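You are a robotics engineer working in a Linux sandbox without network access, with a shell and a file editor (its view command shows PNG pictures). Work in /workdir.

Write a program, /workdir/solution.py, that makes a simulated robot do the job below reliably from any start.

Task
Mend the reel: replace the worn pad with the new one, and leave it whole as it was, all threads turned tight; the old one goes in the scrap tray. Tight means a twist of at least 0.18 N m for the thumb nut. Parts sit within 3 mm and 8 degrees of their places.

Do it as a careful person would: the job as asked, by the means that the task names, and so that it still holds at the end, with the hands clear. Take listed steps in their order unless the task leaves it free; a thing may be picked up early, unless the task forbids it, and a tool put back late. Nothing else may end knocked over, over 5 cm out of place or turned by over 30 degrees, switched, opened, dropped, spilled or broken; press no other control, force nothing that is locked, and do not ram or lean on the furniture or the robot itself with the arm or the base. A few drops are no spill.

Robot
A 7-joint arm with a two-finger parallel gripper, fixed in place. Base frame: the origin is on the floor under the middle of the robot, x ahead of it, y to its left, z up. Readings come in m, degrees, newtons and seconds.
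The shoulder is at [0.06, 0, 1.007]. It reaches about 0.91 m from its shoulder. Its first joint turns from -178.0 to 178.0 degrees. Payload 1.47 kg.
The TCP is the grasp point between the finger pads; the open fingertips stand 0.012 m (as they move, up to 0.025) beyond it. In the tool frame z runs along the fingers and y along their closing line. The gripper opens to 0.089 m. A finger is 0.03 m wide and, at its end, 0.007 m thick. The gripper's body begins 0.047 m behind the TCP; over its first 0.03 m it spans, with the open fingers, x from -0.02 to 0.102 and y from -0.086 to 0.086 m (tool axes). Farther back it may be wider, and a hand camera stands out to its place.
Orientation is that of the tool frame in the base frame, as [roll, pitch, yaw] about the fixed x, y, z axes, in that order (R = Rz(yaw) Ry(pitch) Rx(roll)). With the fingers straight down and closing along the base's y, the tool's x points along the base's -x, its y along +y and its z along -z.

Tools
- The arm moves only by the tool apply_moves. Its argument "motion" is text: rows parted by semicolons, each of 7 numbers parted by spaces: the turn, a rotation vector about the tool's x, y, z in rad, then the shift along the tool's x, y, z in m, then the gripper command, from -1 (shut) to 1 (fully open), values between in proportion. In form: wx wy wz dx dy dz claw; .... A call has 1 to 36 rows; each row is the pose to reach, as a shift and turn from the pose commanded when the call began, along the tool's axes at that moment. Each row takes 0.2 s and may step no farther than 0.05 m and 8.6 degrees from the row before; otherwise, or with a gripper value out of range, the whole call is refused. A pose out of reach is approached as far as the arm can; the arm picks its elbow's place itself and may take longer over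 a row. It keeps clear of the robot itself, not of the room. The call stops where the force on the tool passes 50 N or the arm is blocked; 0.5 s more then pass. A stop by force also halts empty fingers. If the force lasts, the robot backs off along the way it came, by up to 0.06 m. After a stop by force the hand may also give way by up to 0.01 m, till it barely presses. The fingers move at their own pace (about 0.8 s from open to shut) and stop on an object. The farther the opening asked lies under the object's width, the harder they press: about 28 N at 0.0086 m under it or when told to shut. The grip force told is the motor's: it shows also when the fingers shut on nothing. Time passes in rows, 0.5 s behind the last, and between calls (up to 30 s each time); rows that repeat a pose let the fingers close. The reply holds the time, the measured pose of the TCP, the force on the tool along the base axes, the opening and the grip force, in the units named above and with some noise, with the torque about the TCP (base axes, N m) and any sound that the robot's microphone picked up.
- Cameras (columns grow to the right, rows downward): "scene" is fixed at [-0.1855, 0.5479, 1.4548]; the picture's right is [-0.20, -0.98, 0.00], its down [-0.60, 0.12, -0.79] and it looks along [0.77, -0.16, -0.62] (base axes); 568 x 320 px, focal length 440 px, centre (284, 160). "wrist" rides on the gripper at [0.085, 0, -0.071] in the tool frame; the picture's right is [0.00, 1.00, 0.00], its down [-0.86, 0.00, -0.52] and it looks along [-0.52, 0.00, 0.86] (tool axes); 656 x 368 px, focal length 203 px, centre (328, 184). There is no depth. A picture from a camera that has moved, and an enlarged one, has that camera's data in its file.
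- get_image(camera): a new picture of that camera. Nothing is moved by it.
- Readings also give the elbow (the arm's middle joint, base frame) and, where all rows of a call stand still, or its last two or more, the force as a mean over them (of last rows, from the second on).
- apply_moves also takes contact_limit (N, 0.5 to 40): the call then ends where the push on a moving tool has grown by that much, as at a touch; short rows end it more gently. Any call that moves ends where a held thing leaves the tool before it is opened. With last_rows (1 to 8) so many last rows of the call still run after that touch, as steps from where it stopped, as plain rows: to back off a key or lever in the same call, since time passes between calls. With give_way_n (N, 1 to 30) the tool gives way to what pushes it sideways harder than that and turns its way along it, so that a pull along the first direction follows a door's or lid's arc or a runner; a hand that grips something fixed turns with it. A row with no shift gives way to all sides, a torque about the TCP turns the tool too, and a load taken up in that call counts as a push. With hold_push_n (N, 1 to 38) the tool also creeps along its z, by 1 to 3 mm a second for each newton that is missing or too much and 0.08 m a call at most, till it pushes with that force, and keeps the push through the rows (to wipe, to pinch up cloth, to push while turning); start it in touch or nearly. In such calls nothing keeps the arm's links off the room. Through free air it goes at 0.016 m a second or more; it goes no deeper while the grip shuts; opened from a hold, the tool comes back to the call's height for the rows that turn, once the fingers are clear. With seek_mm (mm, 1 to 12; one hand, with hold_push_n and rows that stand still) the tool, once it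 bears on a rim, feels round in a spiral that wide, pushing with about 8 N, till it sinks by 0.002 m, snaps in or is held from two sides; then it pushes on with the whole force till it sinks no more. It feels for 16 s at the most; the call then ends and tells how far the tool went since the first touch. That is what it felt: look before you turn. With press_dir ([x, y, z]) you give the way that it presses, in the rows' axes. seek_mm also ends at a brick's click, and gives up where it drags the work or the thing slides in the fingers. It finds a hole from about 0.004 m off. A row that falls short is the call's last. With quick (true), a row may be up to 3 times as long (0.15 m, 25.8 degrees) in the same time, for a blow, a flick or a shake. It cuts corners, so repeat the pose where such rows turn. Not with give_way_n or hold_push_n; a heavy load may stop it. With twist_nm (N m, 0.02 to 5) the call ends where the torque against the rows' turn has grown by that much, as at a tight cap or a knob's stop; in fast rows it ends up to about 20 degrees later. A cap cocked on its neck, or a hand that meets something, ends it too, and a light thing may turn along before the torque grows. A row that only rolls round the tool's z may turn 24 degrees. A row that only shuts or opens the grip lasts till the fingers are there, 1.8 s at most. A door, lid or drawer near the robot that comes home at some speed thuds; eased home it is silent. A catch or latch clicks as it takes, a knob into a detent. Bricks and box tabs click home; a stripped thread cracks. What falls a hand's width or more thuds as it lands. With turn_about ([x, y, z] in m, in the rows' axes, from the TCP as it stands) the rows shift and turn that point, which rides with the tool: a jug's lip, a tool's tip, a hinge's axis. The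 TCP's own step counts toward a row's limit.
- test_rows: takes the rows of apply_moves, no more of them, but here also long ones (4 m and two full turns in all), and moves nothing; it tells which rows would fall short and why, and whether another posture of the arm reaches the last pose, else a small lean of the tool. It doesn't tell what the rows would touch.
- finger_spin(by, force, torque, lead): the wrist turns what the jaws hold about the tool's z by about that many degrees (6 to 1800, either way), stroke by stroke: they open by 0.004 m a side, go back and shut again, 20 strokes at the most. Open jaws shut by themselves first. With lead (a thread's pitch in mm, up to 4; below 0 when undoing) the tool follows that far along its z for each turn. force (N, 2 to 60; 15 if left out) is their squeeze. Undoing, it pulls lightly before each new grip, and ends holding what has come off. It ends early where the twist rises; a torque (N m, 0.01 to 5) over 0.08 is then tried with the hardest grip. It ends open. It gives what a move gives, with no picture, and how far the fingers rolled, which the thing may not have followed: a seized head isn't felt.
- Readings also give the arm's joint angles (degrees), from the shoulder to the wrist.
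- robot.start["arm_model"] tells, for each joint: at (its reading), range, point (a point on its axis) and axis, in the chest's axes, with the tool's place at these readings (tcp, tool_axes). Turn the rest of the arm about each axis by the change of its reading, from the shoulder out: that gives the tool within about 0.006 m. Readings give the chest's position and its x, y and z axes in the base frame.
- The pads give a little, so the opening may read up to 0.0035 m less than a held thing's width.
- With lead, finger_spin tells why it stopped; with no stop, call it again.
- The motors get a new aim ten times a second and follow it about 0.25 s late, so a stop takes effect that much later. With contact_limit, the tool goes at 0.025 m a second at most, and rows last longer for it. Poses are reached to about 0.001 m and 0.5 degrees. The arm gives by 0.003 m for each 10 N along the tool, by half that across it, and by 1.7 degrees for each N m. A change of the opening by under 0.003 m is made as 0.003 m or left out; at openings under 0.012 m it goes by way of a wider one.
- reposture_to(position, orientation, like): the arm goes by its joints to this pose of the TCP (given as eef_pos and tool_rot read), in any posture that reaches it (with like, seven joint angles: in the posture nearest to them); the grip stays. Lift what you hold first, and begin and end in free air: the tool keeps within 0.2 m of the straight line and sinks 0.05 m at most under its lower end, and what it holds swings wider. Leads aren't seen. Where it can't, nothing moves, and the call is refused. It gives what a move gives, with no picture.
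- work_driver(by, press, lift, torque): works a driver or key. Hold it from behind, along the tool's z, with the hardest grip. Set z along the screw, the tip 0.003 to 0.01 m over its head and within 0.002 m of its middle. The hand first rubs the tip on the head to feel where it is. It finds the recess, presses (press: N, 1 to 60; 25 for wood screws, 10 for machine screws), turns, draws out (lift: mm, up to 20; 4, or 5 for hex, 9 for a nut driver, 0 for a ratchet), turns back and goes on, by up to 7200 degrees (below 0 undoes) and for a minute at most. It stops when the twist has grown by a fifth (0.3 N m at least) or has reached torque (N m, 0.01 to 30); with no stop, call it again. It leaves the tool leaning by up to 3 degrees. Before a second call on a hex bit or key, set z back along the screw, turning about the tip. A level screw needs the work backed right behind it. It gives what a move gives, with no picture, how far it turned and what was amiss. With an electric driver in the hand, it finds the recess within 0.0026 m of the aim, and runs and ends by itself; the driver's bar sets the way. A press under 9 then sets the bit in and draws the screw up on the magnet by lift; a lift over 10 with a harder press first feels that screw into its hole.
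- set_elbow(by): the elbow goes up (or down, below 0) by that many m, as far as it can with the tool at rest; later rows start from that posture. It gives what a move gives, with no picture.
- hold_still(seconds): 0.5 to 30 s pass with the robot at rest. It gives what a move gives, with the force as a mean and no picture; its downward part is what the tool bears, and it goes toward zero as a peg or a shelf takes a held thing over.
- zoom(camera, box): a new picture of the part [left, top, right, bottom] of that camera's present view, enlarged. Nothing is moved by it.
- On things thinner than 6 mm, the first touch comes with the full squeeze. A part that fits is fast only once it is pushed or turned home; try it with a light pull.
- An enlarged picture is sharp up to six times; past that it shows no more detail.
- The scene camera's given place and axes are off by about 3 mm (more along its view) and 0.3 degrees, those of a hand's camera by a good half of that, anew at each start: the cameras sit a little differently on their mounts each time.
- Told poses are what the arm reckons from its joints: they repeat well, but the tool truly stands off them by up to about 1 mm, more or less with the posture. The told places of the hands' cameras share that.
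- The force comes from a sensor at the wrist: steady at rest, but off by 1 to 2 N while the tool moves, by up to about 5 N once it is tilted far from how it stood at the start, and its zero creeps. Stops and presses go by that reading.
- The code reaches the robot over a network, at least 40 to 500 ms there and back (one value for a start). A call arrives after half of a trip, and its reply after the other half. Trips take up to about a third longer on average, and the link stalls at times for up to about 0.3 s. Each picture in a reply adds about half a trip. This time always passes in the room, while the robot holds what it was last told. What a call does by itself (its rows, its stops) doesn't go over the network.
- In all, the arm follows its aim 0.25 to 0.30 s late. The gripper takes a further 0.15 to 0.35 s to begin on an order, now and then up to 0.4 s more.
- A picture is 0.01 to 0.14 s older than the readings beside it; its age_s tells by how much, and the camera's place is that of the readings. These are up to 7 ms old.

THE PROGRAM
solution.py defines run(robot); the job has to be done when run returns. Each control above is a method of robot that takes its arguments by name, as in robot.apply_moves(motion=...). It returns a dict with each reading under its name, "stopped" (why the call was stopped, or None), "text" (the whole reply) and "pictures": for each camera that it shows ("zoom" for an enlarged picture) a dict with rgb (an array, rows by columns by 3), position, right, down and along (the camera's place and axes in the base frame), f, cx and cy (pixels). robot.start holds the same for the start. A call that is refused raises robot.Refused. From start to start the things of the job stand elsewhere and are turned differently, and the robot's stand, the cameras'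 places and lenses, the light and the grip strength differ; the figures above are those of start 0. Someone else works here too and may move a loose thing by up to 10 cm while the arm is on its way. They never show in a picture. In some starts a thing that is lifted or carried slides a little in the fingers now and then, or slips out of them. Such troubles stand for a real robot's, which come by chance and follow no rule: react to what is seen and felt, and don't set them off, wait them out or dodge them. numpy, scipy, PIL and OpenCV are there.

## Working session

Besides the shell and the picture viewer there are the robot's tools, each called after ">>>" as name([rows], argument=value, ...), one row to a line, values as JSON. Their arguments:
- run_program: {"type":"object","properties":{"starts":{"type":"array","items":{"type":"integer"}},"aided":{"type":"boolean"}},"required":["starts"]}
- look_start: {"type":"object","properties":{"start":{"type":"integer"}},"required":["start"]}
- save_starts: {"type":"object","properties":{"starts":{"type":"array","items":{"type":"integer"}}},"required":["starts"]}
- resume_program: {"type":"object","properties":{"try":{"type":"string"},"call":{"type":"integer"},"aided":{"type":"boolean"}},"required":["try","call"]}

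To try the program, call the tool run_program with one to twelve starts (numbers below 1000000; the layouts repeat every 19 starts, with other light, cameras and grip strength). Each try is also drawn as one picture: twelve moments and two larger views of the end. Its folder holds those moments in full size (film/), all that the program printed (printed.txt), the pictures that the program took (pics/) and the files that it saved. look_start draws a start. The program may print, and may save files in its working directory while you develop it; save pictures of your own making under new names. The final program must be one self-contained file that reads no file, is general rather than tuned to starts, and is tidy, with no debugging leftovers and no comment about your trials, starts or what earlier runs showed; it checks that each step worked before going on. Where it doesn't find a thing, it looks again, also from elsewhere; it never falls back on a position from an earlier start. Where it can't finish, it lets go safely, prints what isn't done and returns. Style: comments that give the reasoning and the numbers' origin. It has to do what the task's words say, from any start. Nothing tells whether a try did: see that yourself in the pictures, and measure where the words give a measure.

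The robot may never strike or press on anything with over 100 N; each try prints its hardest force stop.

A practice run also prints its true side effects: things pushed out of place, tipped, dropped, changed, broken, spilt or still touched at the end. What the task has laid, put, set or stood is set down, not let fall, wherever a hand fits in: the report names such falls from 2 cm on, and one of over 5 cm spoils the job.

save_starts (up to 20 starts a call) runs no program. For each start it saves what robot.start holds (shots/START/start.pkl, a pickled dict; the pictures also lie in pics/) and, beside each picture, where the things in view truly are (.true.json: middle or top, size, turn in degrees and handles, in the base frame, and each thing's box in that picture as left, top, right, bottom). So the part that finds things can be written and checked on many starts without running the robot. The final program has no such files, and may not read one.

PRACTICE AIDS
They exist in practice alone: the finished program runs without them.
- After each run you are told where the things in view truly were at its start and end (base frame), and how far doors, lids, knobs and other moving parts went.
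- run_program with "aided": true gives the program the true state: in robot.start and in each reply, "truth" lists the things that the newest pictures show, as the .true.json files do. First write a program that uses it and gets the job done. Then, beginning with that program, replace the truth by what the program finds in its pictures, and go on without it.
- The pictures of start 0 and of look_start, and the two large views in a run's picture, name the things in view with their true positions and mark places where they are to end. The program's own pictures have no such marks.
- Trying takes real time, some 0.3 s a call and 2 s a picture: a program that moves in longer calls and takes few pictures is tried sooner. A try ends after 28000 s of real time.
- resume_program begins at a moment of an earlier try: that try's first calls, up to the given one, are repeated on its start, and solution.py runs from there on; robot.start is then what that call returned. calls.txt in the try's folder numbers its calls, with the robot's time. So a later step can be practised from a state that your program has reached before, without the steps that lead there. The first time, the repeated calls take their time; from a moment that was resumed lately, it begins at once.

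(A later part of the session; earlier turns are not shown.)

```bash
cd /workdir && cat src/p0_head.py src/p1_vision.py
```

```text
"""Mend the ribbon reel: take it apart, change the pad, build it up again and tighten the nut.

The reel is a stack on a spindle: pad, white flange, ribbon roll, blue flange, thumb nut.  Each
part is found by laying its known outline on the edges in a picture of the wrist camera.  The
same fit measures how a part sits in the fingers, so it can be centred over the spindle.
Lengths are in metres and angles in degrees, unless a name says otherwise.
"""
import itertools
from contextlib import suppress
from dataclasses import dataclass

import cv2
import numpy as np
from scipy.spatial.transform import Rotation

UP = np.array([0.0, 0.0, 1.0])
LEVEL = np.eye(3)
SHOULDER = np.array([0.06, 0.0, 1.007])
REACH = 0.712         # from the shoulder to the wrist, 0.01 short of where the elbow locks straight
HAND = 0.246          # from the wrist to the TCP
MAX_GAP = 0.089

# Heights above the floor, from the sizes of the table and of the kit.
TABLE = 0.740
PLATE = 0.7545        # top of the reel's base plate
TRAY_FLOOR = 0.744
SPINDLE_TOP = 0.838
THREAD_START = 0.8315  # underside of the nut where the thread lets go of it
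PITCH = 0.00125       # the thread is M8

HOVER = 0.885         # TCP of the empty hand: the fingertips pass 0.02 over the reel
OVERLOOK = 1.06       # TCP for a view of the whole table, with the fingertips above the leaflet
CARRY_HIGH = 0.852    # underside of a part: clears the spindle even if the part slides by 0.01
CARRY_LOW = 0.787     # the same over the tray and the parked parts, so that a fall stays short

SIDE = 157.5          # the last joint lets the hand turn this far either way from its bearing
STROKE = 2 * SIDE     # which is a whole number of the nut's eight flats
LEAD = PITCH * STROKE / 360
TIGHT = 0.31          # N m; 0.18 is asked, a reading wavers by 0.1, and the reel turns along from 0.45


@dataclass(frozen=True)
class Shape:
    """A thing's measures, counted from the middle of its underside."""
    name: str
    half: tuple            # (radius,) of a round thing, (half length, half width) of a square one
    band: tuple            # the heights between which it is that wide
    bevel: float           # radius with which the edges of that band are rounded
    height: float
    colour: tuple          # hue, its tolerance, least and most saturation, with the table as white
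    bore: tuple = ()       # radius and height of the edge that shows of its hole
    hub: float = 0.0       # radius above the band
    seat: float = TABLE    # height of its underside in the whole reel
    opening: float = 0.0   # gap of the fingers on the way to it
    spare: float = 0.0     # height of the fingertips over its underside when it is held

    @property
    def radius(self):
        return float(np.linalg.norm(self.half))

    @property
    def width(self):
        """Where the fingers take it: flanges by the hub, the rest by the rim."""
        return 2 * (self.hub or self.radius)

    @property
    def drop(self):
        """From the TCP to its underside when it is held."""
        return fingertip(self.width) + self.spare


NUT = Shape('thumb nut', (0.01505,), (0.003, 0.0135), 0.0004, 0.015, (40, 14, 0.45, 1.1),
            bore=(0.00425, 0.0131), seat=0.824, opening=0.042, spare=0.002)
BLUE = Shape('blue flange', (0.0421,), (0, 0.003), 0.0006, 0.016, (216, 12, 0.18, 0.8),
             bore=(0.0043, 0.0148), hub=0.015, seat=0.808, opening=0.046, spare=0.006)
ROLL = Shape('ribbon roll', (0.028,), (0, 0.0247), 0.0009, 0.025, (331, 16, 0.25, 0.9),
             bore=(0.0145, 0.0242), seat=0.783, opening=0.070, spare=0.004)
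WHITE = Shape('white flange', (0.0421,), (0, 0.003), 0.0006, 0.022, (0, 180, -1, 0.3),
              bore=(0.0043, 0.0209), hub=0.012, seat=0.779, opening=0.040, spare=0.006)
WORN = Shape('worn pad', (0.0239,), (0, 0.009), 0.0009, 0.009, (20, 40, 0.0, 0.6),
             bore=(0.0044, 0.008), seat=0.770, opening=0.062, spare=0.0015)
NEW = Shape('new pad', (0.024,), (0, 0.009), 0.0009, 0.009, (33, 12, 0.24, 0.75),
            bore=(0.0044, 0.008), seat=0.770, opening=0.062, spare=0.0015)
BASE = Shape('reel', (0.0748, 0.0598), (0.001, 0.0145), 0.004, 0.030, (193, 12, 0.22, 1.1), hub=0.018)
SPINDLE = Shape('spindle', (0.004,), (0.030, 0.098), 0.0025, 0.098, (0, 180, -1, 1.1))
TRAY = Shape('scrap tray', (0.059, 0.049), (0, 0.020), 0.002, 0.020, (3, 12, 0.42, 1.1))


class Trouble(Exception):
    """A step did not work."""


# ---------------------------------------------------------------------------------- geometry
# A pose is (axes, middle of the underside).  A scene is a dict from shape to pose.

def at(place, z):
    return np.array([place[0], place[1], z], float)


def unit(angle):
    return np.array([np.cos(np.radians(angle)), np.sin(np.radians(angle)), 0.0])


def direction(vector):
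    return float(np.degrees(np.arctan2(vector[1], vector[0])))


def bearing(place):
    return direction(at(place, 0) - SHOULDER)


def apart(a, b):
    """Distance on the table, for single places or arrays of them."""
    return np.linalg.norm(np.asarray(a)[..., :2] - np.asarray(b)[..., :2], axis=-1)


def wrap(angle):
    return (angle + 180) % 360 - 180


def turn_by(rotvec):
    return cv2.Rodrigues(np.asarray(rotvec, float))[0]


def tilt_of(axes):
    return float(np.degrees(np.arccos(np.clip(axes[2, 2], -1, 1))))


def fingertip(gap):
    """How far the fingertips stand beyond the TCP: they swing on links 0.055 long."""
    return np.sqrt(0.055 ** 2 - (gap / 2 - 0.0089) ** 2) - 0.030


def circle(count):
    angles = np.linspace(0, 2 * np.pi, count, endpoint=False)
    return np.c_[np.cos(angles), np.sin(angles), np.zeros(count)]


def grid(middle, span, step):
    """A square array of places on a level; rows run along y, columns along x."""
    steps = np.arange(-round(span / step), round(span / step) + 1) * step
    return np.stack(np.broadcast_arrays(middle[0] + steps, middle[1] + steps[:, None], middle[2]), -1)


def sag(shape, axes):
    """How far the lowest point of a tilted thing lies under the middle of its underside."""
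    return shape.radius * np.hypot(*axes[:2, 2]) + shape.height * max(0.0, -axes[2, 2])


def covers(shape, pose, points, margin):
    """Which points lie over or under a thing, or within margin of it."""
    axes, origin = pose
    if len(shape.half) == 1:
        return apart(points, origin + axes[:, 2] * shape.band[1] / 2) < shape.radius + margin
    return (abs((points - origin) @ axes[:, :2]) < np.add(shape.half, margin)).all(-1)


def tilts(angles, count, sweep=360):
    """Attitudes that are tilted by these angles toward count directions."""
    return [turn_by(np.radians(angle) * unit(sweep * i / count)) for angle in angles for i in range(count)]


YAWS = [turn_by(UP * np.radians(yaw)) for yaw in range(0, 180, 6)]
ASKEW = tilts((1,), 1)[0]     # a guess that is not quite level has its height and tilt fitted too


# ---------------------------------------------------------------------------------- pictures

def white_of(picture):
    """The colour cast of a camera: most bright, pale pixels are the grey table or paper."""
    pixels = np.asarray(picture['rgb'], np.float32).reshape(-1, 3)
    high, low = pixels.max(1), pixels.min(1)
    pale = (high - low < 0.3 * high) & (high >= np.percentile(high, 60)) & (high < 250)
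    return np.median(pixels[pale], 0) if pale.sum() > 200 else np.full(3, 200, np.float32)


def sample(image, pixels, outside=None):
    """The image's values at a (rows, columns, 2) array of pixel places."""
    pixels = (pixels - 0.5).astype(np.float32)
    mode = cv2.BORDER_REPLICATE if outside is None else cv2.BORDER_CONSTANT
    return cv2.remap(image, pixels[..., 0], pixels[..., 1], cv2.INTER_LINEAR,
                     borderMode=mode, borderValue=(outside or 0,) * 3)


def contrast(change, colour):
    """A change of colour relative to the colour.  Hue counts threefold, mere shade once."""
    size = np.linalg.norm(colour + 6, axis=-1, keepdims=True)
    change = change / size
    shade = (change * (colour + 6) / size).sum(-1)
    return np.sqrt(shade ** 2 + 9 * np.maximum((change ** 2).sum(-1) - shade ** 2, 0))


class View:
    """A picture with its camera.  hand is (TCP, tool axes, gap) if the camera rides on the hand."""

    def __init__(self, picture, white, hand=None, mount=(0,) * 6):
        self.rgb = np.asarray(picture['rgb'], np.float32)
        self.white, self.hand = white, hand
        self.f, self.centre = picture['f'], np.array([picture['cx'], picture['cy']])
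        self.told = (np.array(picture['position'], float),
                     np.array([picture['right'], picture['down'], picture['along']], float).T)
        self.maps = {}
        self.remount(mount)

    def remount(self, mount):
        """Correct the camera's told pose by a shift and a turn (rad) in tool axes."""
        self.eye, self.axes = self.told
        if self.hand:
            tool = self.hand[1]
            self.eye, self.axes = self.eye + tool @ mount[:3], turn_by(tool @ mount[3:6]) @ self.axes

    def depth(self, points):
        return np.maximum((points - self.eye) @ self.axes[:, 2], 1e-3)

    def pixel(self, points):
        return self.centre + self.f * ((points - self.eye) @ self.axes[:, :2]) / self.depth(points)[..., None]

    def shows(self, points):
        """Which points lie in the picture and not behind the fingers or the palm."""
        pixels = self.pixel(points)
        shown = ((pixels > 4) & (pixels < np.array(self.rgb.shape[1::-1]) - 4)).all(-1)
        if self.hand:
            tcp, tool, gap = self.hand
            points, eye = (points - tcp) @ tool, (self.eye - tcp) @ tool
            for x in (-0.012, 0, 0.012):      # where the line of sight passes the fingers' edges and middle
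                share = np.clip((x - points[..., 0]) / (eye[0] - points[..., 0] + 1e-9), 0, 1)
                hit = points + share[..., None] * (eye - points)
                back = fingertip(gap) + 0.0015 - hit[..., 2]
                out = abs(hit[..., 1]) - gap / 2 + 0.0012
                finger = (back > 0) & (out > 0) & (out < 0.011 + np.maximum(0, back - 0.012))
                shown &= ~((abs(hit[..., 0]) < 0.0135) & (finger | (hit[..., 2] < -0.045)))
        return shown

    def blurred(self, sigma):
        sigma = round(sigma, 1)
        if sigma not in self.maps:
            self.maps[sigma] = cv2.GaussianBlur(self.rgb, (0, 0), sigma)
        return self.maps[sigma]

    def likeness(self, shape):
        """For each pixel, from 0 to 1, how well it has the thing's colour."""
        if shape not in self.maps:
            balanced = (self.blurred(0.8) / self.white).astype(np.float32)
            hue, saturation, value = cv2.split(cv2.cvtColor(balanced, cv2.COLOR_RGB2HSV))
            middle, tolerance, least, most = shape.colour
            margins = [1 + (tolerance - abs(wrap(hue - middle))) / 8,
                       (saturation - least) / 0.08, (most - saturation) / 0.08]
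            if shape in (WHITE, WORN):        # these two are told from the rest by their brightness
                margins.append((value - 0.35 if shape is WHITE else 0.65 - value) / 0.1)
            self.maps[shape] = np.clip(np.min(margins, 0), 0, 1).astype(np.float32)
        return self.maps[shape]


# ---------------------------------------------------------------------------------- outlines

def silhouette(shape, eye):
    """Points and outward normals where lines of sight graze the band, in the thing's own axes."""
    (low, high), bevel = shape.band, shape.bevel
    if len(shape.half) == 1:
        out = circle(int(np.clip(shape.radius / 0.0003, 20, 72)))
        rim = shape.radius * out
    else:                                     # four straight sides, without the rounded corners
        half = at(shape.half, 0)
        out = np.repeat(circle(4).round(), 20, 0)
        along = np.cross(UP, out) * np.tile(np.linspace(-1, 1, 20), 4)[:, None]
        rim = out * half + along * (half - 0.012)
    sight = eye - rim - UP * (low + high) / 2
    normals = abs(sight[:, 2:]) * out - np.sign(sight[:, 2:]) * (sight * out).sum(1)[:, None] * UP
    normals /= np.linalg.norm(normals, axis=1, keepdims=True) + 1e-12
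    points = rim + bevel * (normals - out) + UP * np.where(normals[:, 2:] > 0, high - bevel, low + bevel)
    if len(shape.half) == 1 and np.hypot(*eye[:2]) > 1.2 * shape.radius:
        heights = np.arange(low + 0.002, high - 0.001, 0.002)[:, None]      # the two sides of its wall
        aside = np.degrees(np.arccos(shape.radius / np.hypot(*eye[:2])))
        for side in (unit(direction(eye) + aside), unit(direction(eye) - aside)):
            points = np.r_[points, shape.radius * side + heights * UP]
            normals = np.r_[normals, side + 0 * heights]
    return points, normals


def hidden(points, eye, radius, low, high):
    """Which points an upright cylinder about the origin hides from the eye."""
    if not radius:
        return np.zeros(len(points), bool)
    sight = eye - points
    rise = np.where(abs(sight[:, 2:]) < 1e-9, 1e-9, sight[:, 2:])
    first, last = np.clip(np.sort(([low, high] - points[:, 2:]) / rise, 1), 0, 1).T
    nearest = -(points * sight)[:, :2].sum(1) / ((sight[:, :2] ** 2).sum(1) + 1e-12)
    nearest = points + np.clip(nearest, first, last)[:, None] * sight
    return (last > first) & (np.hypot(*nearest[:, :2].T) < radius + 0.001)


def outline(view, shape, scene, bore=True):
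    """The edge points (own axes) that no thing of the scene hides, and their normals in the picture."""
    axes, origin = scene[shape]
    eye = (view.eye - origin) @ axes
    points, normals = silhouette(shape, eye)
    clear = ~hidden(points, eye, shape.hub, shape.band[1], shape.height)
    if bore and shape.bore and eye[2] > 0.04:
        out = circle(24)
        edge = shape.bore[0] * out + shape.bore[1] * UP
        across = np.cross(np.cross(UP, out), eye - edge)
        points, normals, clear = np.r_[points, edge], np.r_[normals, across], np.r_[clear, [True] * 24]
    for other, (other_axes, other_origin) in scene.items():
        if other is not shape:
            there = (points @ axes.T + origin - other_origin) @ other_axes
            from_there = (view.eye - other_origin) @ other_axes
            if len(other.half) == 1:
                clear &= ~hidden(there, from_there, other.radius, *other.band)
            clear &= ~hidden(there, from_there, other.hub, other.band[1], other.height + 0.0005)
    normals = normals[clear] @ axes.T @ view.axes[:, :2]
    return points[clear], normals / (np.linalg.norm(normals, axis=1, keepdims=True) + 1e-12)


def find_edges(view, points, normals, reach):
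    """The clearest edge within reach across each outline point: its pixel, its weight, its noise."""
    scale = view.f / np.median(view.depth(points))
    sigma, width = max(0.8, 0.00022 * scale), max(reach * scale, 1.5)
    steps = np.linspace(-width, width, 2 * int(np.ceil(2 * width / sigma)) + 3)
    pixels, image = view.pixel(points), view.blurred(sigma)
    line = pixels[:, None] + steps[:, None] * normals[:, None]
    outer, inner = sample(image, line + sigma * normals[:, None]), sample(image, line - sigma * normals[:, None])
    edge = contrast(outer - inner, (outer + inner).mean(1, keepdims=True) / 2)
    left, mid, right = edge[:, :-2], edge[:, 1:-1], edge[:, 2:]
    peak = (mid >= left) & (mid >= right)
    best = np.arange(len(points)), (np.sqrt(mid) * peak * (1 - 0.5 * (steps[1:-1] / width) ** 2)).argmax(1)
    left, mid, right = left[best], mid[best], right[best]
    between = np.clip(0.5 * (right - left) / (2 * mid - left - right + 1e-9), -1, 1)     # top of the parabola
    offset = steps[1:-1][best[1]] + between * (steps[1] - steps[0])
    weight = np.clip(mid / 0.12, 0, 1) * peak[best] * (mid > 0.02)
    return pixels + offset[:, None] * normals, weight, max(0.00018, 0.3 / scale)


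def fit(views, scene_of, spread, reach, mounted=False):
    """Move a scene till its outlines lie on the edges in the views.

    scene_of(x) builds the scene from numbers that are expected within spread of zero.  With
    mounted, the first six of them correct the camera.  Returns x and, for each thing, the
    share of its outline that was met by an edge.
    """
    spread = np.asarray(spread, float)
    x = np.zeros(len(spread))

    def place(x):
        for view in views if mounted else ():
            view.remount(x)
        return scene_of(x)

    def misses(x):
        scene, result = place(x), []
        for view, shape, points, normals, pixels, _, noise in found:
            points = points @ scene[shape][0].T + scene[shape][1]
            miss = ((view.pixel(points) - pixels) * normals).sum(1) * view.depth(points) / view.f
            result.append(miss / max(noise, reach / 4))
        return result

    for reach in np.geomspace(reach, 0.0007, int(2.5 + 2.5 * np.log(reach / 0.0007))):
        scene, found = place(x), []
        for view, shape in itertools.product(views, scene):
            points, normals = outline(view, shape, scene)
            there = points @ scene[shape][0].T + scene[shape][1]
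            shown = view.shows(there)
            if shown.sum() > 5:
                found.append((view, shape, points[shown], normals[shown],
                              *find_edges(view, there[shown], normals[shown], reach)))
        if not found:
            return x, dict.fromkeys(scene, 0.0)
        # Neighbouring points err alike, so ten of them count as one measurement against the spread.
        weight = 0.1 * np.concatenate([entry[5] for entry in found])
        for _ in range(3):                    # Gauss-Newton, with stray edges weighted down
            miss = np.concatenate(misses(x))
            slope = np.array([np.concatenate(misses(x + 1e-3 * d)) - miss for d in np.diag(spread)]) / 1e-3
            weighted = slope * weight / (1 + miss ** 2)
            x = x - spread * np.linalg.solve(weighted @ slope.T + np.eye(len(x)), weighted @ miss + x / spread)
    met = {shape: [] for shape in scene}
    for entry, miss in zip(found, misses(x)):
        met[entry[1]].extend((abs(miss) < 3) & (entry[5] > 0.25))
    return x, {shape: sum(hits) / max(len(hits), 30) for shape, hits in met.items()}


def search(view, shape, middle, span, turns=(LEVEL,), count=4):
    """The likeliest poses of a thing that rests at middle's height within span of it, best first.

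    Each place is scored by the share of the outline that has the thing's colour just inside
    and a clear edge.  The outline changes slowly with the place, so a tile shares one.
    """
    likeness, image, found = view.likeness(shape), view.blurred(0.8), []
    for tile in grid(middle, span, 0.06).reshape(-1, 3):
        near = grid(tile + UP * shape.band[1], 0.03 + shape.radius / 2, 0.005)
        if (apart(tile, SHOULDER) > REACH + 0.1
                or (sample(likeness, view.pixel(near), 0) * view.shows(near)).sum() < 6):
            continue
        inset = max(0.002, 1.6 * view.depth(tile) / view.f)
        shifts = grid((0, 0, 0), 0.03, inset * 1.25).reshape(-1, 3)
        inset *= view.f / view.depth(tile)
        for axes in turns:
            origin = tile + UP * sag(shape, axes)
            points, normals = outline(view, shape, {shape: (axes, origin)}, bore=False)
            points, normals = points[::3] @ axes.T + origin + shifts[:, None], normals[::3] * inset
            pixels, shown = view.pixel(points), view.shows(points)
            inside, outside = sample(image, pixels - normals), sample(image, pixels + normals)
            edge = np.clip(contrast(outside - inside, (outside + inside) / 2) / 0.15, 0, 1)
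            proof = edge * sample(likeness, pixels - normals) * shown
            if shape is WHITE:                # it has the table's colour, but is brighter
                proof *= inside.sum(-1) > outside.sum(-1)
            elif shape is not WORN:           # a clear colour has to end at the outline
                proof *= 1 - 0.7 * sample(likeness, pixels + normals)
            score = proof.sum(1) / np.maximum(shown.sum(1), 0.7 * shown.shape[1])
            found.append((score.max(), (axes, origin + shifts[score.argmax()])))
    best = []
    for score, pose in sorted(found, key=lambda entry: -entry[0]):
        if score > 0.3 and all(apart(pose[1], other[1]) > 0.02 for _, other in best):
            best.append((score, pose))
    return best[:count]
```

```bash
cd /workdir && cat src/p2_table.py src/p3_arm.py
```

```text
# ---------------------------------------------------------------------------------- the table

class Table:
    """A map of the table round the reel: where it is bare, and where something tall may stand."""
    CELL, SPAN = 0.003, 0.54

    def __init__(self, reel):
        self.places = grid(at(reel, TABLE), self.SPAN, self.CELL)
        self.beside_reel = abs(apart(self.places, reel) - 0.15) < 0.05
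        self.bare = np.zeros(self.places.shape[:2], bool)       # in any picture so far
        self.harmless = apart(self.places, reel) < 0.125        # the things of the job, and the floor
        self.colour = None

    def add(self, view):
        """Bare table is the smooth, evenly coloured stretch that reaches up to the reel."""
        image = np.log(view.blurred(1.0) + 8)     # in logarithms a shadow changes all channels alike
        slope = np.hypot(cv2.Sobel(image, -1, 1, 0), cv2.Sobel(image, -1, 0, 1)).max(-1) / 8
        pixels = view.pixel(self.places)
        smooth = view.shows(self.places) & (sample(slope, pixels) < 0.03)
        colour = sample(image, pixels)
        if self.colour is None:
            if (smooth & self.beside_reel).sum() < 100:
                return
            self.colour = np.median(colour[smooth & self.beside_reel], 0)
        change = colour - self.colour
        shade = change.mean(-1)
        plain = smooth & (np.linalg.norm(change - shade[..., None], axis=-1) < 0.16) & (shade > -0.9)
        count, labels = cv2.connectedComponents(cv2.erode(plain.astype(np.uint8), None), connectivity=4)
        votes = np.bincount(labels[self.beside_reel | self.bare], minlength=count)
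        if count > 1 and votes[1:].max() > 0:
            self.bare |= labels == votes[1:].argmax() + 1
        # Between the robot and the nearest bare place in each direction there is only floor.
        offset = self.places - SHOULDER
        ray = np.degrees(np.arctan2(offset[..., 1], offset[..., 0])).astype(int)
        radius, nearest = apart(self.places, SHOULDER), np.full(361, np.inf)
        np.minimum.at(nearest, ray[self.bare], radius[self.bare])
        self.harmless |= (radius < nearest[ray]) & (nearest[ray] < 0.6)

    def note(self, shape, pose):
        self.harmless |= covers(shape, pose, self.places, 0.03)

    def block(self, place, radius):
        self.bare &= apart(self.places, place) > radius

    def lookup(self, layer, points):
        cells = np.round((points - self.places[0, 0])[..., :2] / self.CELL).astype(int)
        column, row = np.moveaxis(np.clip(cells, 0, len(layer) - 1), -1, 0)
        return layer[row, column]

    def cluttered(self, points):
        return ~self.lookup(self.bare | self.harmless, points)

    def surrounds(self, shape, place):
        """True things lie on the table; the parts drawn on the leaflet have paper round them."""
        return self.cluttered(place + circle(24) * (shape.radius + 0.025)).mean() < 0.6

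    def room(self, layer):
        """For every third cell, the distance to the nearest cell outside the layer."""
        distance = cv2.distanceTransform(np.pad(layer, 1).astype(np.uint8), cv2.DIST_L2, 5)
        return self.CELL * distance[1:-1:3, 1:-1:3].ravel()

    def spots(self, parts, scene):
        """A place to park each part: near the reel, with room for the fingers and the hand."""
        bare = self.bare.copy()
        for shape, pose in scene.items():
            bare &= ~covers(shape, pose, self.places, 0.022 if shape in (NEW, NUT, ROLL) else 0.004)
        places, room = self.places[::3, ::3].reshape(-1, 3), self.room(bare)
        from_reel, radius = apart(places, scene[BASE][1]), apart(places, SHOULDER)
        # The palm reaches 0.1 to the side, and the arm is best not stretched.
        cost = (from_reel + 4 * np.maximum(0, 0.1 - self.room(self.bare | self.harmless))
                + 2 * np.maximum(0, radius - 0.61) + 2 * np.maximum(0, 0.07 - self.room(self.bare)))
        allowed = (from_reel > 0.14) & (radius > 0.28) & (radius < 0.665)
        need = {part: max(part.radius, part.opening / 2 + 0.010) for part in parts}
        plans = []
        for order in itertools.permutations(parts):
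            plan = {}
            for part in order:
                free = allowed & (room > need[part] + 0.006)
                for other, index in plan.items():
                    distance = max(need[part] + other.radius, need[other] + part.radius) + 0.018
                    free &= apart(places, places[index]) > distance
                if free.any():
                    plan[part] = np.where(free, cost, np.inf).argmin()
            if len(plan) == len(parts):
                plans.append(plan)
        if not plans:
            raise Trouble('there is no bare place for the ' + ' and the '.join(part.name for part in parts))
        best = min(plans, key=lambda plan: cost[list(plan.values())].sum())
        return {part: places[index] for part, index in best.items()}


# ---------------------------------------------------------------------------------- the arm

def hand_axes(heading, lean=0.0):
    """Fingers down, the camera's side toward heading; a lean above zero raises that side."""
    return Rotation.from_euler('yxz', [lean, 180, heading], degrees=True).as_matrix()


def overreach(tcp, axes):
    return np.linalg.norm(tcp - HAND * axes[:, 2] - SHOULDER) - REACH


def within_reach(tcp):
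    """The place, drawn toward the robot as far as a hand that points down needs it."""
    radius = np.sqrt(REACH ** 2 - (tcp[2] + HAND - SHOULDER[2]) ** 2)
    return tcp - unit(bearing(tcp)) * max(0.0, apart(tcp, SHOULDER) - radius)


class Arm:
    """Moves in the base frame, and takes pictures with the wrist camera."""

    def __init__(self, robot):
        self.robot, self.reply = robot, robot.start
        self.aim, self.aim_axes = self.tcp, self.axes       # the commanded pose, which rows start from
        self.opening = self.gap
        self.part = None                                    # what the fingers hold
        self.cramped = False                                # the posture has kept the hand from a place
        self.white = white_of(robot.start['pictures']['wrist'])
        self.mount = np.zeros(6)
        self.lens = self.view(robot.start['pictures']['wrist'])

    @property
    def tcp(self):
        return np.array(self.reply['eef_pos'], float)

    @property
    def axes(self):
        return Rotation.from_euler('xyz', self.reply['tool_rot'], degrees=True).as_matrix()

    @property
    def gap(self):
        return self.reply['finger_gap']

    @property
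    def heading(self):
        """Counted on from the bearing, so that turning between two headings avoids the joint's stop."""
        return bearing(self.aim) + wrap(direction(self.aim_axes[:, 1]) + 90 - bearing(self.aim))

    @property
    def lean(self):
        return float(np.degrees(np.arctan2(self.aim_axes[2, 0], -self.aim_axes[2, 2])))

    def view(self, picture):
        return View(picture, self.white, (self.tcp, self.axes, self.gap), self.mount)

    def look(self, points=None):
        """A new picture; enlarged round the given points, if any."""
        if points is None:
            return self.view(self.robot.get_image(camera='wrist')['pictures']['wrist'])
        tcp, axes, _ = self.lens.hand
        pixels = self.lens.pixel((points - self.tcp) @ self.axes @ axes.T + tcp)
        size = np.array(self.lens.rgb.shape[1::-1])
        low, high = np.clip(pixels.min(0), 0, size), np.clip(pixels.max(0), 0, size)
        half = size / 2 * np.clip(((high - low) / size).max(), 1 / 6, 1)
        middle = np.clip((low + high) / 2, half, size - half)
        box = [int(round(v)) for v in (*(middle - half), *(middle + half))]
        return self.view(self.robot.zoom(camera='wrist', box=box)['pictures']['zoom'])

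    def send(self, rows, gap=None, **options):
        """Run rows of (turn, shift) in tool axes.  Returns whether they ran to their end."""
        if gap is not None:
            self.opening = gap
        claw = np.clip(2 * self.opening / MAX_GAP - 1, -1, 1)
        motion = '; '.join(' '.join('%.5f' % value for value in (*row, claw)) for row in rows)
        goal, axes = self.aim + self.aim_axes @ rows[-1][3:], self.aim_axes @ turn_by(rows[-1][:3])
        self.reply = self.robot.apply_moves(motion=motion, **options)
        stop, short = self.reply['stopped'] or '', 'out of reach' in self.reply['text']
        if "row's line" in stop and not np.any(rows[-1][:3]):       # a touch leaves the aim on its line
            way = (goal - self.aim) / np.linalg.norm(goal - self.aim)
            self.aim = self.aim + way * ((self.tcp - self.aim) @ way)
        elif stop or short:
            self.aim, self.aim_axes = self.tcp, self.axes
        elif 'hold_push_n' in options:
            self.aim, self.aim_axes = self.tcp if 'seek_mm' in options else at(goal, self.tcp[2]), axes
        elif np.linalg.norm(self.reply['contact_force']) > 2.5:     # a load holds the arm off its aim
            self.aim, self.aim_axes = goal, axes
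        else:                                 # let the readings keep this reckoning from drifting
            self.aim = goal + 0.3 * (self.tcp - goal)
            self.aim_axes = axes @ turn_by(0.3 * Rotation.from_matrix(axes.T @ self.axes).as_rotvec())
        if self.part and (self.gap < 0.7 * self.part.width or 'left the tool' in stop):
            part, self.part = self.part, None
            raise Trouble('the %s slipped out of the fingers' % part.name)
        return not (stop or short)

    def move(self, *places, heading=None, lean=0.0, step=0.04, **options):
        """Go through free air along straight lines, turning the wrist evenly on the way."""
        path = np.array([self.aim, *places])
        along = np.r_[0, np.cumsum(np.linalg.norm(np.diff(path, axis=0), axis=1) + 1e-6)]
        first = np.array([self.heading - bearing(path[0]), self.lean])
        last = np.array([(self.heading if heading is None else heading) - bearing(path[-1]), lean])

        def poses(start, end, count):
            lengths = np.linspace(start, end, count + 1)
            places = np.array([np.interp(lengths, along, values) for values in path.T]).T
            angles = first + lengths[:, None] / along[-1] * (last - first)
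            return np.c_[places, angles + [(bearing(place), 0) for place in places]]

        way = []
        for start, end in zip(along, along[1:]):        # a row may turn 8.6 degrees
            fastest = np.linalg.norm(np.diff(poses(start, end, 10)[:, 3:], axis=0), axis=1).max() * 10
            way.extend(poses(start, end, int(max((end - start) / step, fastest / 7.5)) + 1)[1:])
        for batch in np.array_split(way, len(way) // 23 + 1):       # a call stays under half a turn
            rows = [[*Rotation.from_matrix(self.aim_axes.T @ hand_axes(*pose[3:])).as_rotvec(),
                     *((pose[:3] - self.aim) @ self.aim_axes)] for pose in batch]
            if not self.send(rows, **options):
                if self.reply['stopped']:
                    raise Trouble('the hand met something on its way')
                if np.linalg.norm(path[-1] - self.tcp) > 0.004 or tilt_of(hand_axes(*way[-1][3:]).T @ self.axes) > 2:
                    self.cramped = True
                    raise Trouble('the arm fell short of a place')

    def straighten(self):
        """Go by the joints to a posture with the elbow bent and upright, high over the table.

        Rows can't leave a posture with the elbow locked straight, and an elbow that is swung
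        far to the side winds the first joint up to its stop as the arm reaches out.
        """
        front, height = bearing(self.tcp), max(self.tcp[2], OVERLOOK)
        for radius in (0.5, 0.3):             # a wide swing of the elbow needs the arm drawn in
            place = at(SHOULDER + min(radius, apart(self.tcp, SHOULDER)) * unit(front), height)
            with suppress(Trouble):
                self.rise(0.93)
                self.move(place, lean=self.lean)
            with suppress(self.robot.Refused):
                self.reply = self.robot.reposture_to(position=place.tolist(), orientation=[180, 0, wrap(front + 120)],
                                                     like=[front, 0, 0, 100, 0, 80, -120])
                self.aim, self.aim_axes, self.cramped = self.tcp, self.axes, False
                return

    def rise(self, height=HOVER, **options):
        if self.aim[2] < height - 0.002:
            self.move(within_reach(at(self.aim, height)), lean=self.lean, **options)

    def feel(self, place, force):
        """Go slowly toward a place.  Returns whether the tool met that force on the way."""
        shift = (place - self.aim) @ self.aim_axes
        count = int(np.clip(np.ceil(np.linalg.norm(shift) / 0.004), 2, 36))
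        return not self.send([[0, 0, 0, *(shift * i / count)] for i in range(1, count + 1)], contact_limit=force)

    def grip(self, gap):
        self.send([[0.0] * 6], gap=gap)

    def release(self, gap):
        self.part = None
        self.grip(gap)

    def turn(self, angle, sink=0.0, gap=None, step=22.6, **options):
        """Roll about the tool's axis (above zero screws in), after setting the fingers if asked."""
        count = int(abs(angle) / step) + 1
        rows = [[0, 0, np.radians(angle) * i / count, 0, 0, sink * i / count]
                for i in range(gap is None, count + 1)]
        return self.send(rows, gap=gap, **options)

    def wiggle(self, radius):
        """From a touch, circle outward with a light push (1 mm is 3 N), so that a bore finds its peg."""
        rows = [[0, 0, 0, *(radius * min(1, i / 16) * unit(45 * i))[:2], 0.001] for i in range(1, 25)]
        self.send(rows + [[0, 0, 0, 0, 0, 0.001]])
        # Then follow what the peg pushes sideways, or the bore rubs; the arm gives 0.15 mm a newton.
        self.send([[0, 0, 0, *(0.00015 * at(self.reply['contact_force'], 0) @ self.aim_axes)]])
```

```bash
cd /workdir && cat src/p4_bench.py
```

```text
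# ---------------------------------------------------------------------------------- seeing

FLIP = np.diag([1.0, -1.0, -1.0])     # a held part's axes in the tool's: its top looks at the palm
FOUND = 0.6                           # share of an outline that has to lie on edges; clutter gives less
LIKELY = 0.45                         # share that is worth a closer look, or bears out what was felt
SURE = 0.85                           # share from which no better fit is looked for


def cage(shape, pose, margin):
    """Points round a thing, to aim an enlarged picture at."""
    ring = circle(12) * (shape.radius + margin)
    return np.r_[ring - UP * margin, ring + UP * (shape.band[1] + margin)] @ pose[0].T + pose[1]


class Bench:
    """What is known of the things, and the ways to look at them."""

    def __init__(self, robot):
        self.arm = Arm(robot)
        self.stack = [WORN, WHITE, ROLL, BLUE, NUT]     # what is on the spindle, from below
        self.nut_level = NUT.seat                       # where the nut is expected on its thread
        self.poses = {}                                 # of all things but the held one
        self.hold = None                                # pose of the held part in the tool's frame
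        self.table = None

    @property
    def reel(self):
        return self.poses[BASE][1]

    @property
    def held(self):
        """The held part's pose."""
        return self.arm.axes @ self.hold[0], self.arm.tcp + self.arm.axes @ self.hold[1]

    @property
    def underside(self):
        return self.held[1][2] - sag(self.arm.part, self.held[0])

    def others(self, shapes):
        """The rest of the things, which may hide these."""
        scene = {shape: pose for shape, pose in self.poses.items() if shape not in shapes}
        return {**scene, self.arm.part: self.held} if self.arm.part else scene

    def fit_reel(self, views, pose, reach, top=0.0003, mounted=False):
        """Measure the base and the stack on it; top is how far the top part's height is in doubt.

        Returns how well each thing fits, or None if the reel is not there.
        """
        heights = [self.nut_level if part is NUT else part.seat for part in self.stack]
        # The parts have 0.3 mm of play on the spindle, the roll has 1 mm on the hub.
        play = [0.001 if part is ROLL else 0.0003 for part in self.stack for _ in 'xy']
        spread = [0.002] * 3 + [0.004] * 3 if mounted else []       # the camera's stated errors
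        rest = {self.arm.part: self.held} if self.arm.part else {}

        def scene_of(x):
            x = x[len(spread):]
            base = turn_by(UP * x[2]) @ pose[0], pose[1] + at(x, 0)
            scene = {BASE: base, SPINDLE: base}
            for i, part in enumerate(self.stack):
                lift = x[3] if part is self.stack[-1] else 0
                scene[part] = LEVEL, base[1] + at(x[4 + 2 * i:], heights[i] + lift - TABLE)
            return {**scene, **rest}

        x, met = fit(views, scene_of, spread + [0.004, 0.004, 0.06, top] + play, reach, mounted)
        # A highlight can spoil a side of the plate; then a clear fit of what stands on it bears it out.
        if met[BASE] < (LIKELY if max(met[shape] for shape in [SPINDLE, *self.stack]) > SURE else FOUND):
            return None
        self.poses.update({shape: pose for shape, pose in scene_of(x).items() if shape not in rest})
        if mounted:
            self.arm.mount = x[:6]
        return met

    def see_reel(self, top=0.0003):
        """Measure the reel anew; it is loose, so it is searched for if it isn't where it was."""
        points = np.r_[cage(BASE, self.poses[BASE], -0.02), [at(self.reel, SPINDLE_TOP + 0.02)]]
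        if met := self.fit_reel([self.arm.look(points)], self.poses[BASE], 0.004, top):
            return met
        for higher in (False, True):
            view = self.overlook(self.reel) if higher else self.arm.look()
            for _, pose in search(view, BASE, self.reel, 0.12, YAWS):
                if self.fit_reel([view], pose, 0.008):
                    raise Trouble('the reel has been moved')
        raise Trouble('the reel is not to be seen')

    def see_held(self):
        """Measure how the part sits in the fingers.  Returns whether it was seen there."""
        arm, part, (axes, origin) = self.arm, self.arm.part, self.hold
        view, tcp, tool = arm.look(cage(part, self.held, 0.008)), arm.tcp, arm.axes
        results = []
        # The fingers fix it along their closing line; it may slide along them, and swing between them.
        slides = (0, 0), (0, 0.003), (0.002, 0), (-0.002, 0), (0, 0.006), (0, 0.009), (0, -0.003)
        for swing, slide in itertools.product((0, 0.12, -0.12, 0.25, -0.25), slides):
            def hold_of(x, swing=swing, start=origin + [slide[0], 0, slide[1]]):
                return turn_by([x[3], x[4] + swing, 0]) @ axes, start + x[:3]

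            x, met = fit([view], lambda x: {part: (tool @ hold_of(x)[0], tcp + tool @ hold_of(x)[1])},
                         [0.002, 0.001, 0.002, 0.01, 0.03], 0.003)
            results.append((met[part], hold_of(x)))
            if met[part] > SURE:
                break
        share, hold = max(results, key=lambda result: result[0])
        if share >= FOUND:
            self.hold = hold
        return share >= FOUND

    def recognise(self, view, shape, guesses, least=FOUND):
        """The poses at which a thing's outline fits, from (score, pose) guesses; best first."""
        found, rest = [], self.others([shape])
        for score, (axes, origin) in guesses:
            near = {other: pose for other, pose in rest.items() if apart(pose[1], origin) < 0.07}
            firm = axes[2, 2] > 0.9999                  # a level thing rests at a known height
            loose = [0.0003, 0.003, 0.003] if firm else [0.006, 0.12, 0.12]

            def pose_of(x):
                return turn_by([x[4], x[5], x[2]]) @ axes, origin + x[[0, 1, 3]]

            x, met = fit([view], lambda x: {shape: pose_of(x), **near}, [0.004, 0.004, 0.05] + loose,
                         max(0.003 if firm else 0.006, 3 * view.depth(origin) / view.f))
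            if met[shape] >= least and score >= 0.45:
                pose = pose_of(x * [1, 1, 1, 0, 0, 0]) if firm else pose_of(x)
                found.append((met[shape] + score + 0.15 * firm, pose))      # a tilt has to prove itself
                if met[shape] > SURE and firm:
                    break
        return [pose for _, pose in sorted(found, key=lambda entry: -entry[0])]

    def candidates(self, view, shape, middle, span, least=FOUND):
        """Where a thing may be in a view: lying flat, or else as a fall may have left it."""
        def on_table(guesses):
            return [guess for guess in guesses if self.table.surrounds(shape, guess[1][1])]

        flat = search(view, shape, at(middle, TABLE), span, YAWS if shape is TRAY else [LEVEL])
        yield from self.recognise(view, shape, on_table(flat), max(least, 0.7))
        if shape is TRAY:
            return
        attitudes = [LEVEL] + tilts((12, 24, 36), 8) + ([] if shape.hub else tilts((90,), 12, 180))
        guesses = search(view, shape, at(middle, TABLE), span, attitudes)
        tops = [part.seat + part.band[1] for part in self.stack[-1:]]
        for height in (PLATE, shape.seat, 0.820, THREAD_START, *tops):   # 0.820: the spindle has a ledge
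            guesses += search(view, shape, at(self.reel, height), 0.06, attitudes[:9], count=1)
        guesses = [(score, (ASKEW @ axes, origin)) for score, (axes, origin) in on_table(guesses)]
        yield from self.recognise(view, shape, guesses, least)

    def overlook(self, place):
        """A view from high up, with the camera on the robot's side of the place, looking outward."""
        arm = self.arm
        arm.rise(0.93 if arm.part else HOVER)
        arm.move(within_reach(at(place, OVERLOOK) - 0.14 * unit(bearing(place))), heading=bearing(place) + 155)
        view = arm.look()
        if self.table:
            self.table.add(view)
        return view

    def hunt(self, shape, middle):
        """Candidates for a thing's pose from one overlook after another."""
        aside = unit(bearing(self.reel) + 90)
        for place in (middle, self.reel - 0.15 * aside, self.reel + 0.15 * aside, self.reel - 0.32 * aside):
            view = self.overlook(place)
            yield from itertools.islice(self.candidates(view, shape, place, 0.42, LIKELY), 3)

    def find_reel(self):
        """The fixed camera suggests where to look first; then the wrist camera sweeps round."""
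        arm, picture = self.arm, self.arm.robot.start['pictures']['scene']
        places = [place for place, _ in self.reels_in(View(picture, white_of(picture)))]
        front = bearing(arm.tcp)
        places += [SHOULDER + 0.5 * unit(front + turn) for turn in (0, 40, 80, 40, 0, -40, -80)]
        for place in places:
            picture = self.overlook(place)
            arm.white = picture.white = white_of({'rgb': picture.rgb})
            for place, axes in self.reels_in(picture):
                if self.fit_reel([picture], (axes, place), 0.008):
                    return
        raise Trouble('the reel was not found')

    @staticmethod
    def reels_in(view):
        """Blue discs with a teal plate under them, as (place, plate's axes); best first."""
        found = []
        for disc, (_, place) in search(view, BLUE, at(SHOULDER, BLUE.seat), 0.78):
            for plate, (axes, middle) in search(view, BASE, at(place, TABLE), 0, YAWS, count=1):
                found.append((disc + plate - 10 * apart(place, middle), at(place, TABLE), axes))
        return [entry[1:] for entry in sorted(found, key=lambda entry: -entry[0])]

    def survey(self):
        """Map the table from two sides, since the fingers hide some of it; find the pad and the tray."""
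        self.table = Table(self.reel)
        aside = 0.08 * unit(bearing(self.reel) + 90)
        views = [self.overlook(self.reel - aside), self.overlook(self.reel + aside)]
        for shape in (NEW, TRAY):
            guesses = [(score, pose, view) for view in views for score, pose in
                       search(view, shape, self.reel, 0.48, YAWS if shape is TRAY else [LEVEL])
                       if score > 0.55 and self.table.surrounds(shape, pose[1])]
            guesses = [pose for _, pose, _ in sorted(guesses, key=lambda guess: -guess[0])]
            pose = next(itertools.chain(guesses, self.hunt(shape, self.reel)), None)
            if pose is None:
                raise Trouble('the %s was not found' % shape.name)
            self.poses[shape] = pose
            self.table.note(shape, pose)

    def calibrate(self):
        """See the reel from four headings: it stays put, so what seems to move is the camera's error."""
        arm = self.arm
        arm.move(within_reach(at(self.reel, 0.95)), at(self.reel, 0.90), heading=bearing(self.reel) + SIDE)
        points = np.r_[cage(BLUE, self.poses[BLUE], 0.012), cage(NUT, self.poses[NUT], 0.005)]
        views = [arm.look(points)]
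        for _ in range(3):
            arm.turn(2 * SIDE / 3)
            views.append(arm.look(points))
        met = self.fit_reel(views, self.poses[BASE], 0.006, mounted=True)
        if not met or met[BLUE] < FOUND:
            raise Trouble('the views of the reel do not agree')
```

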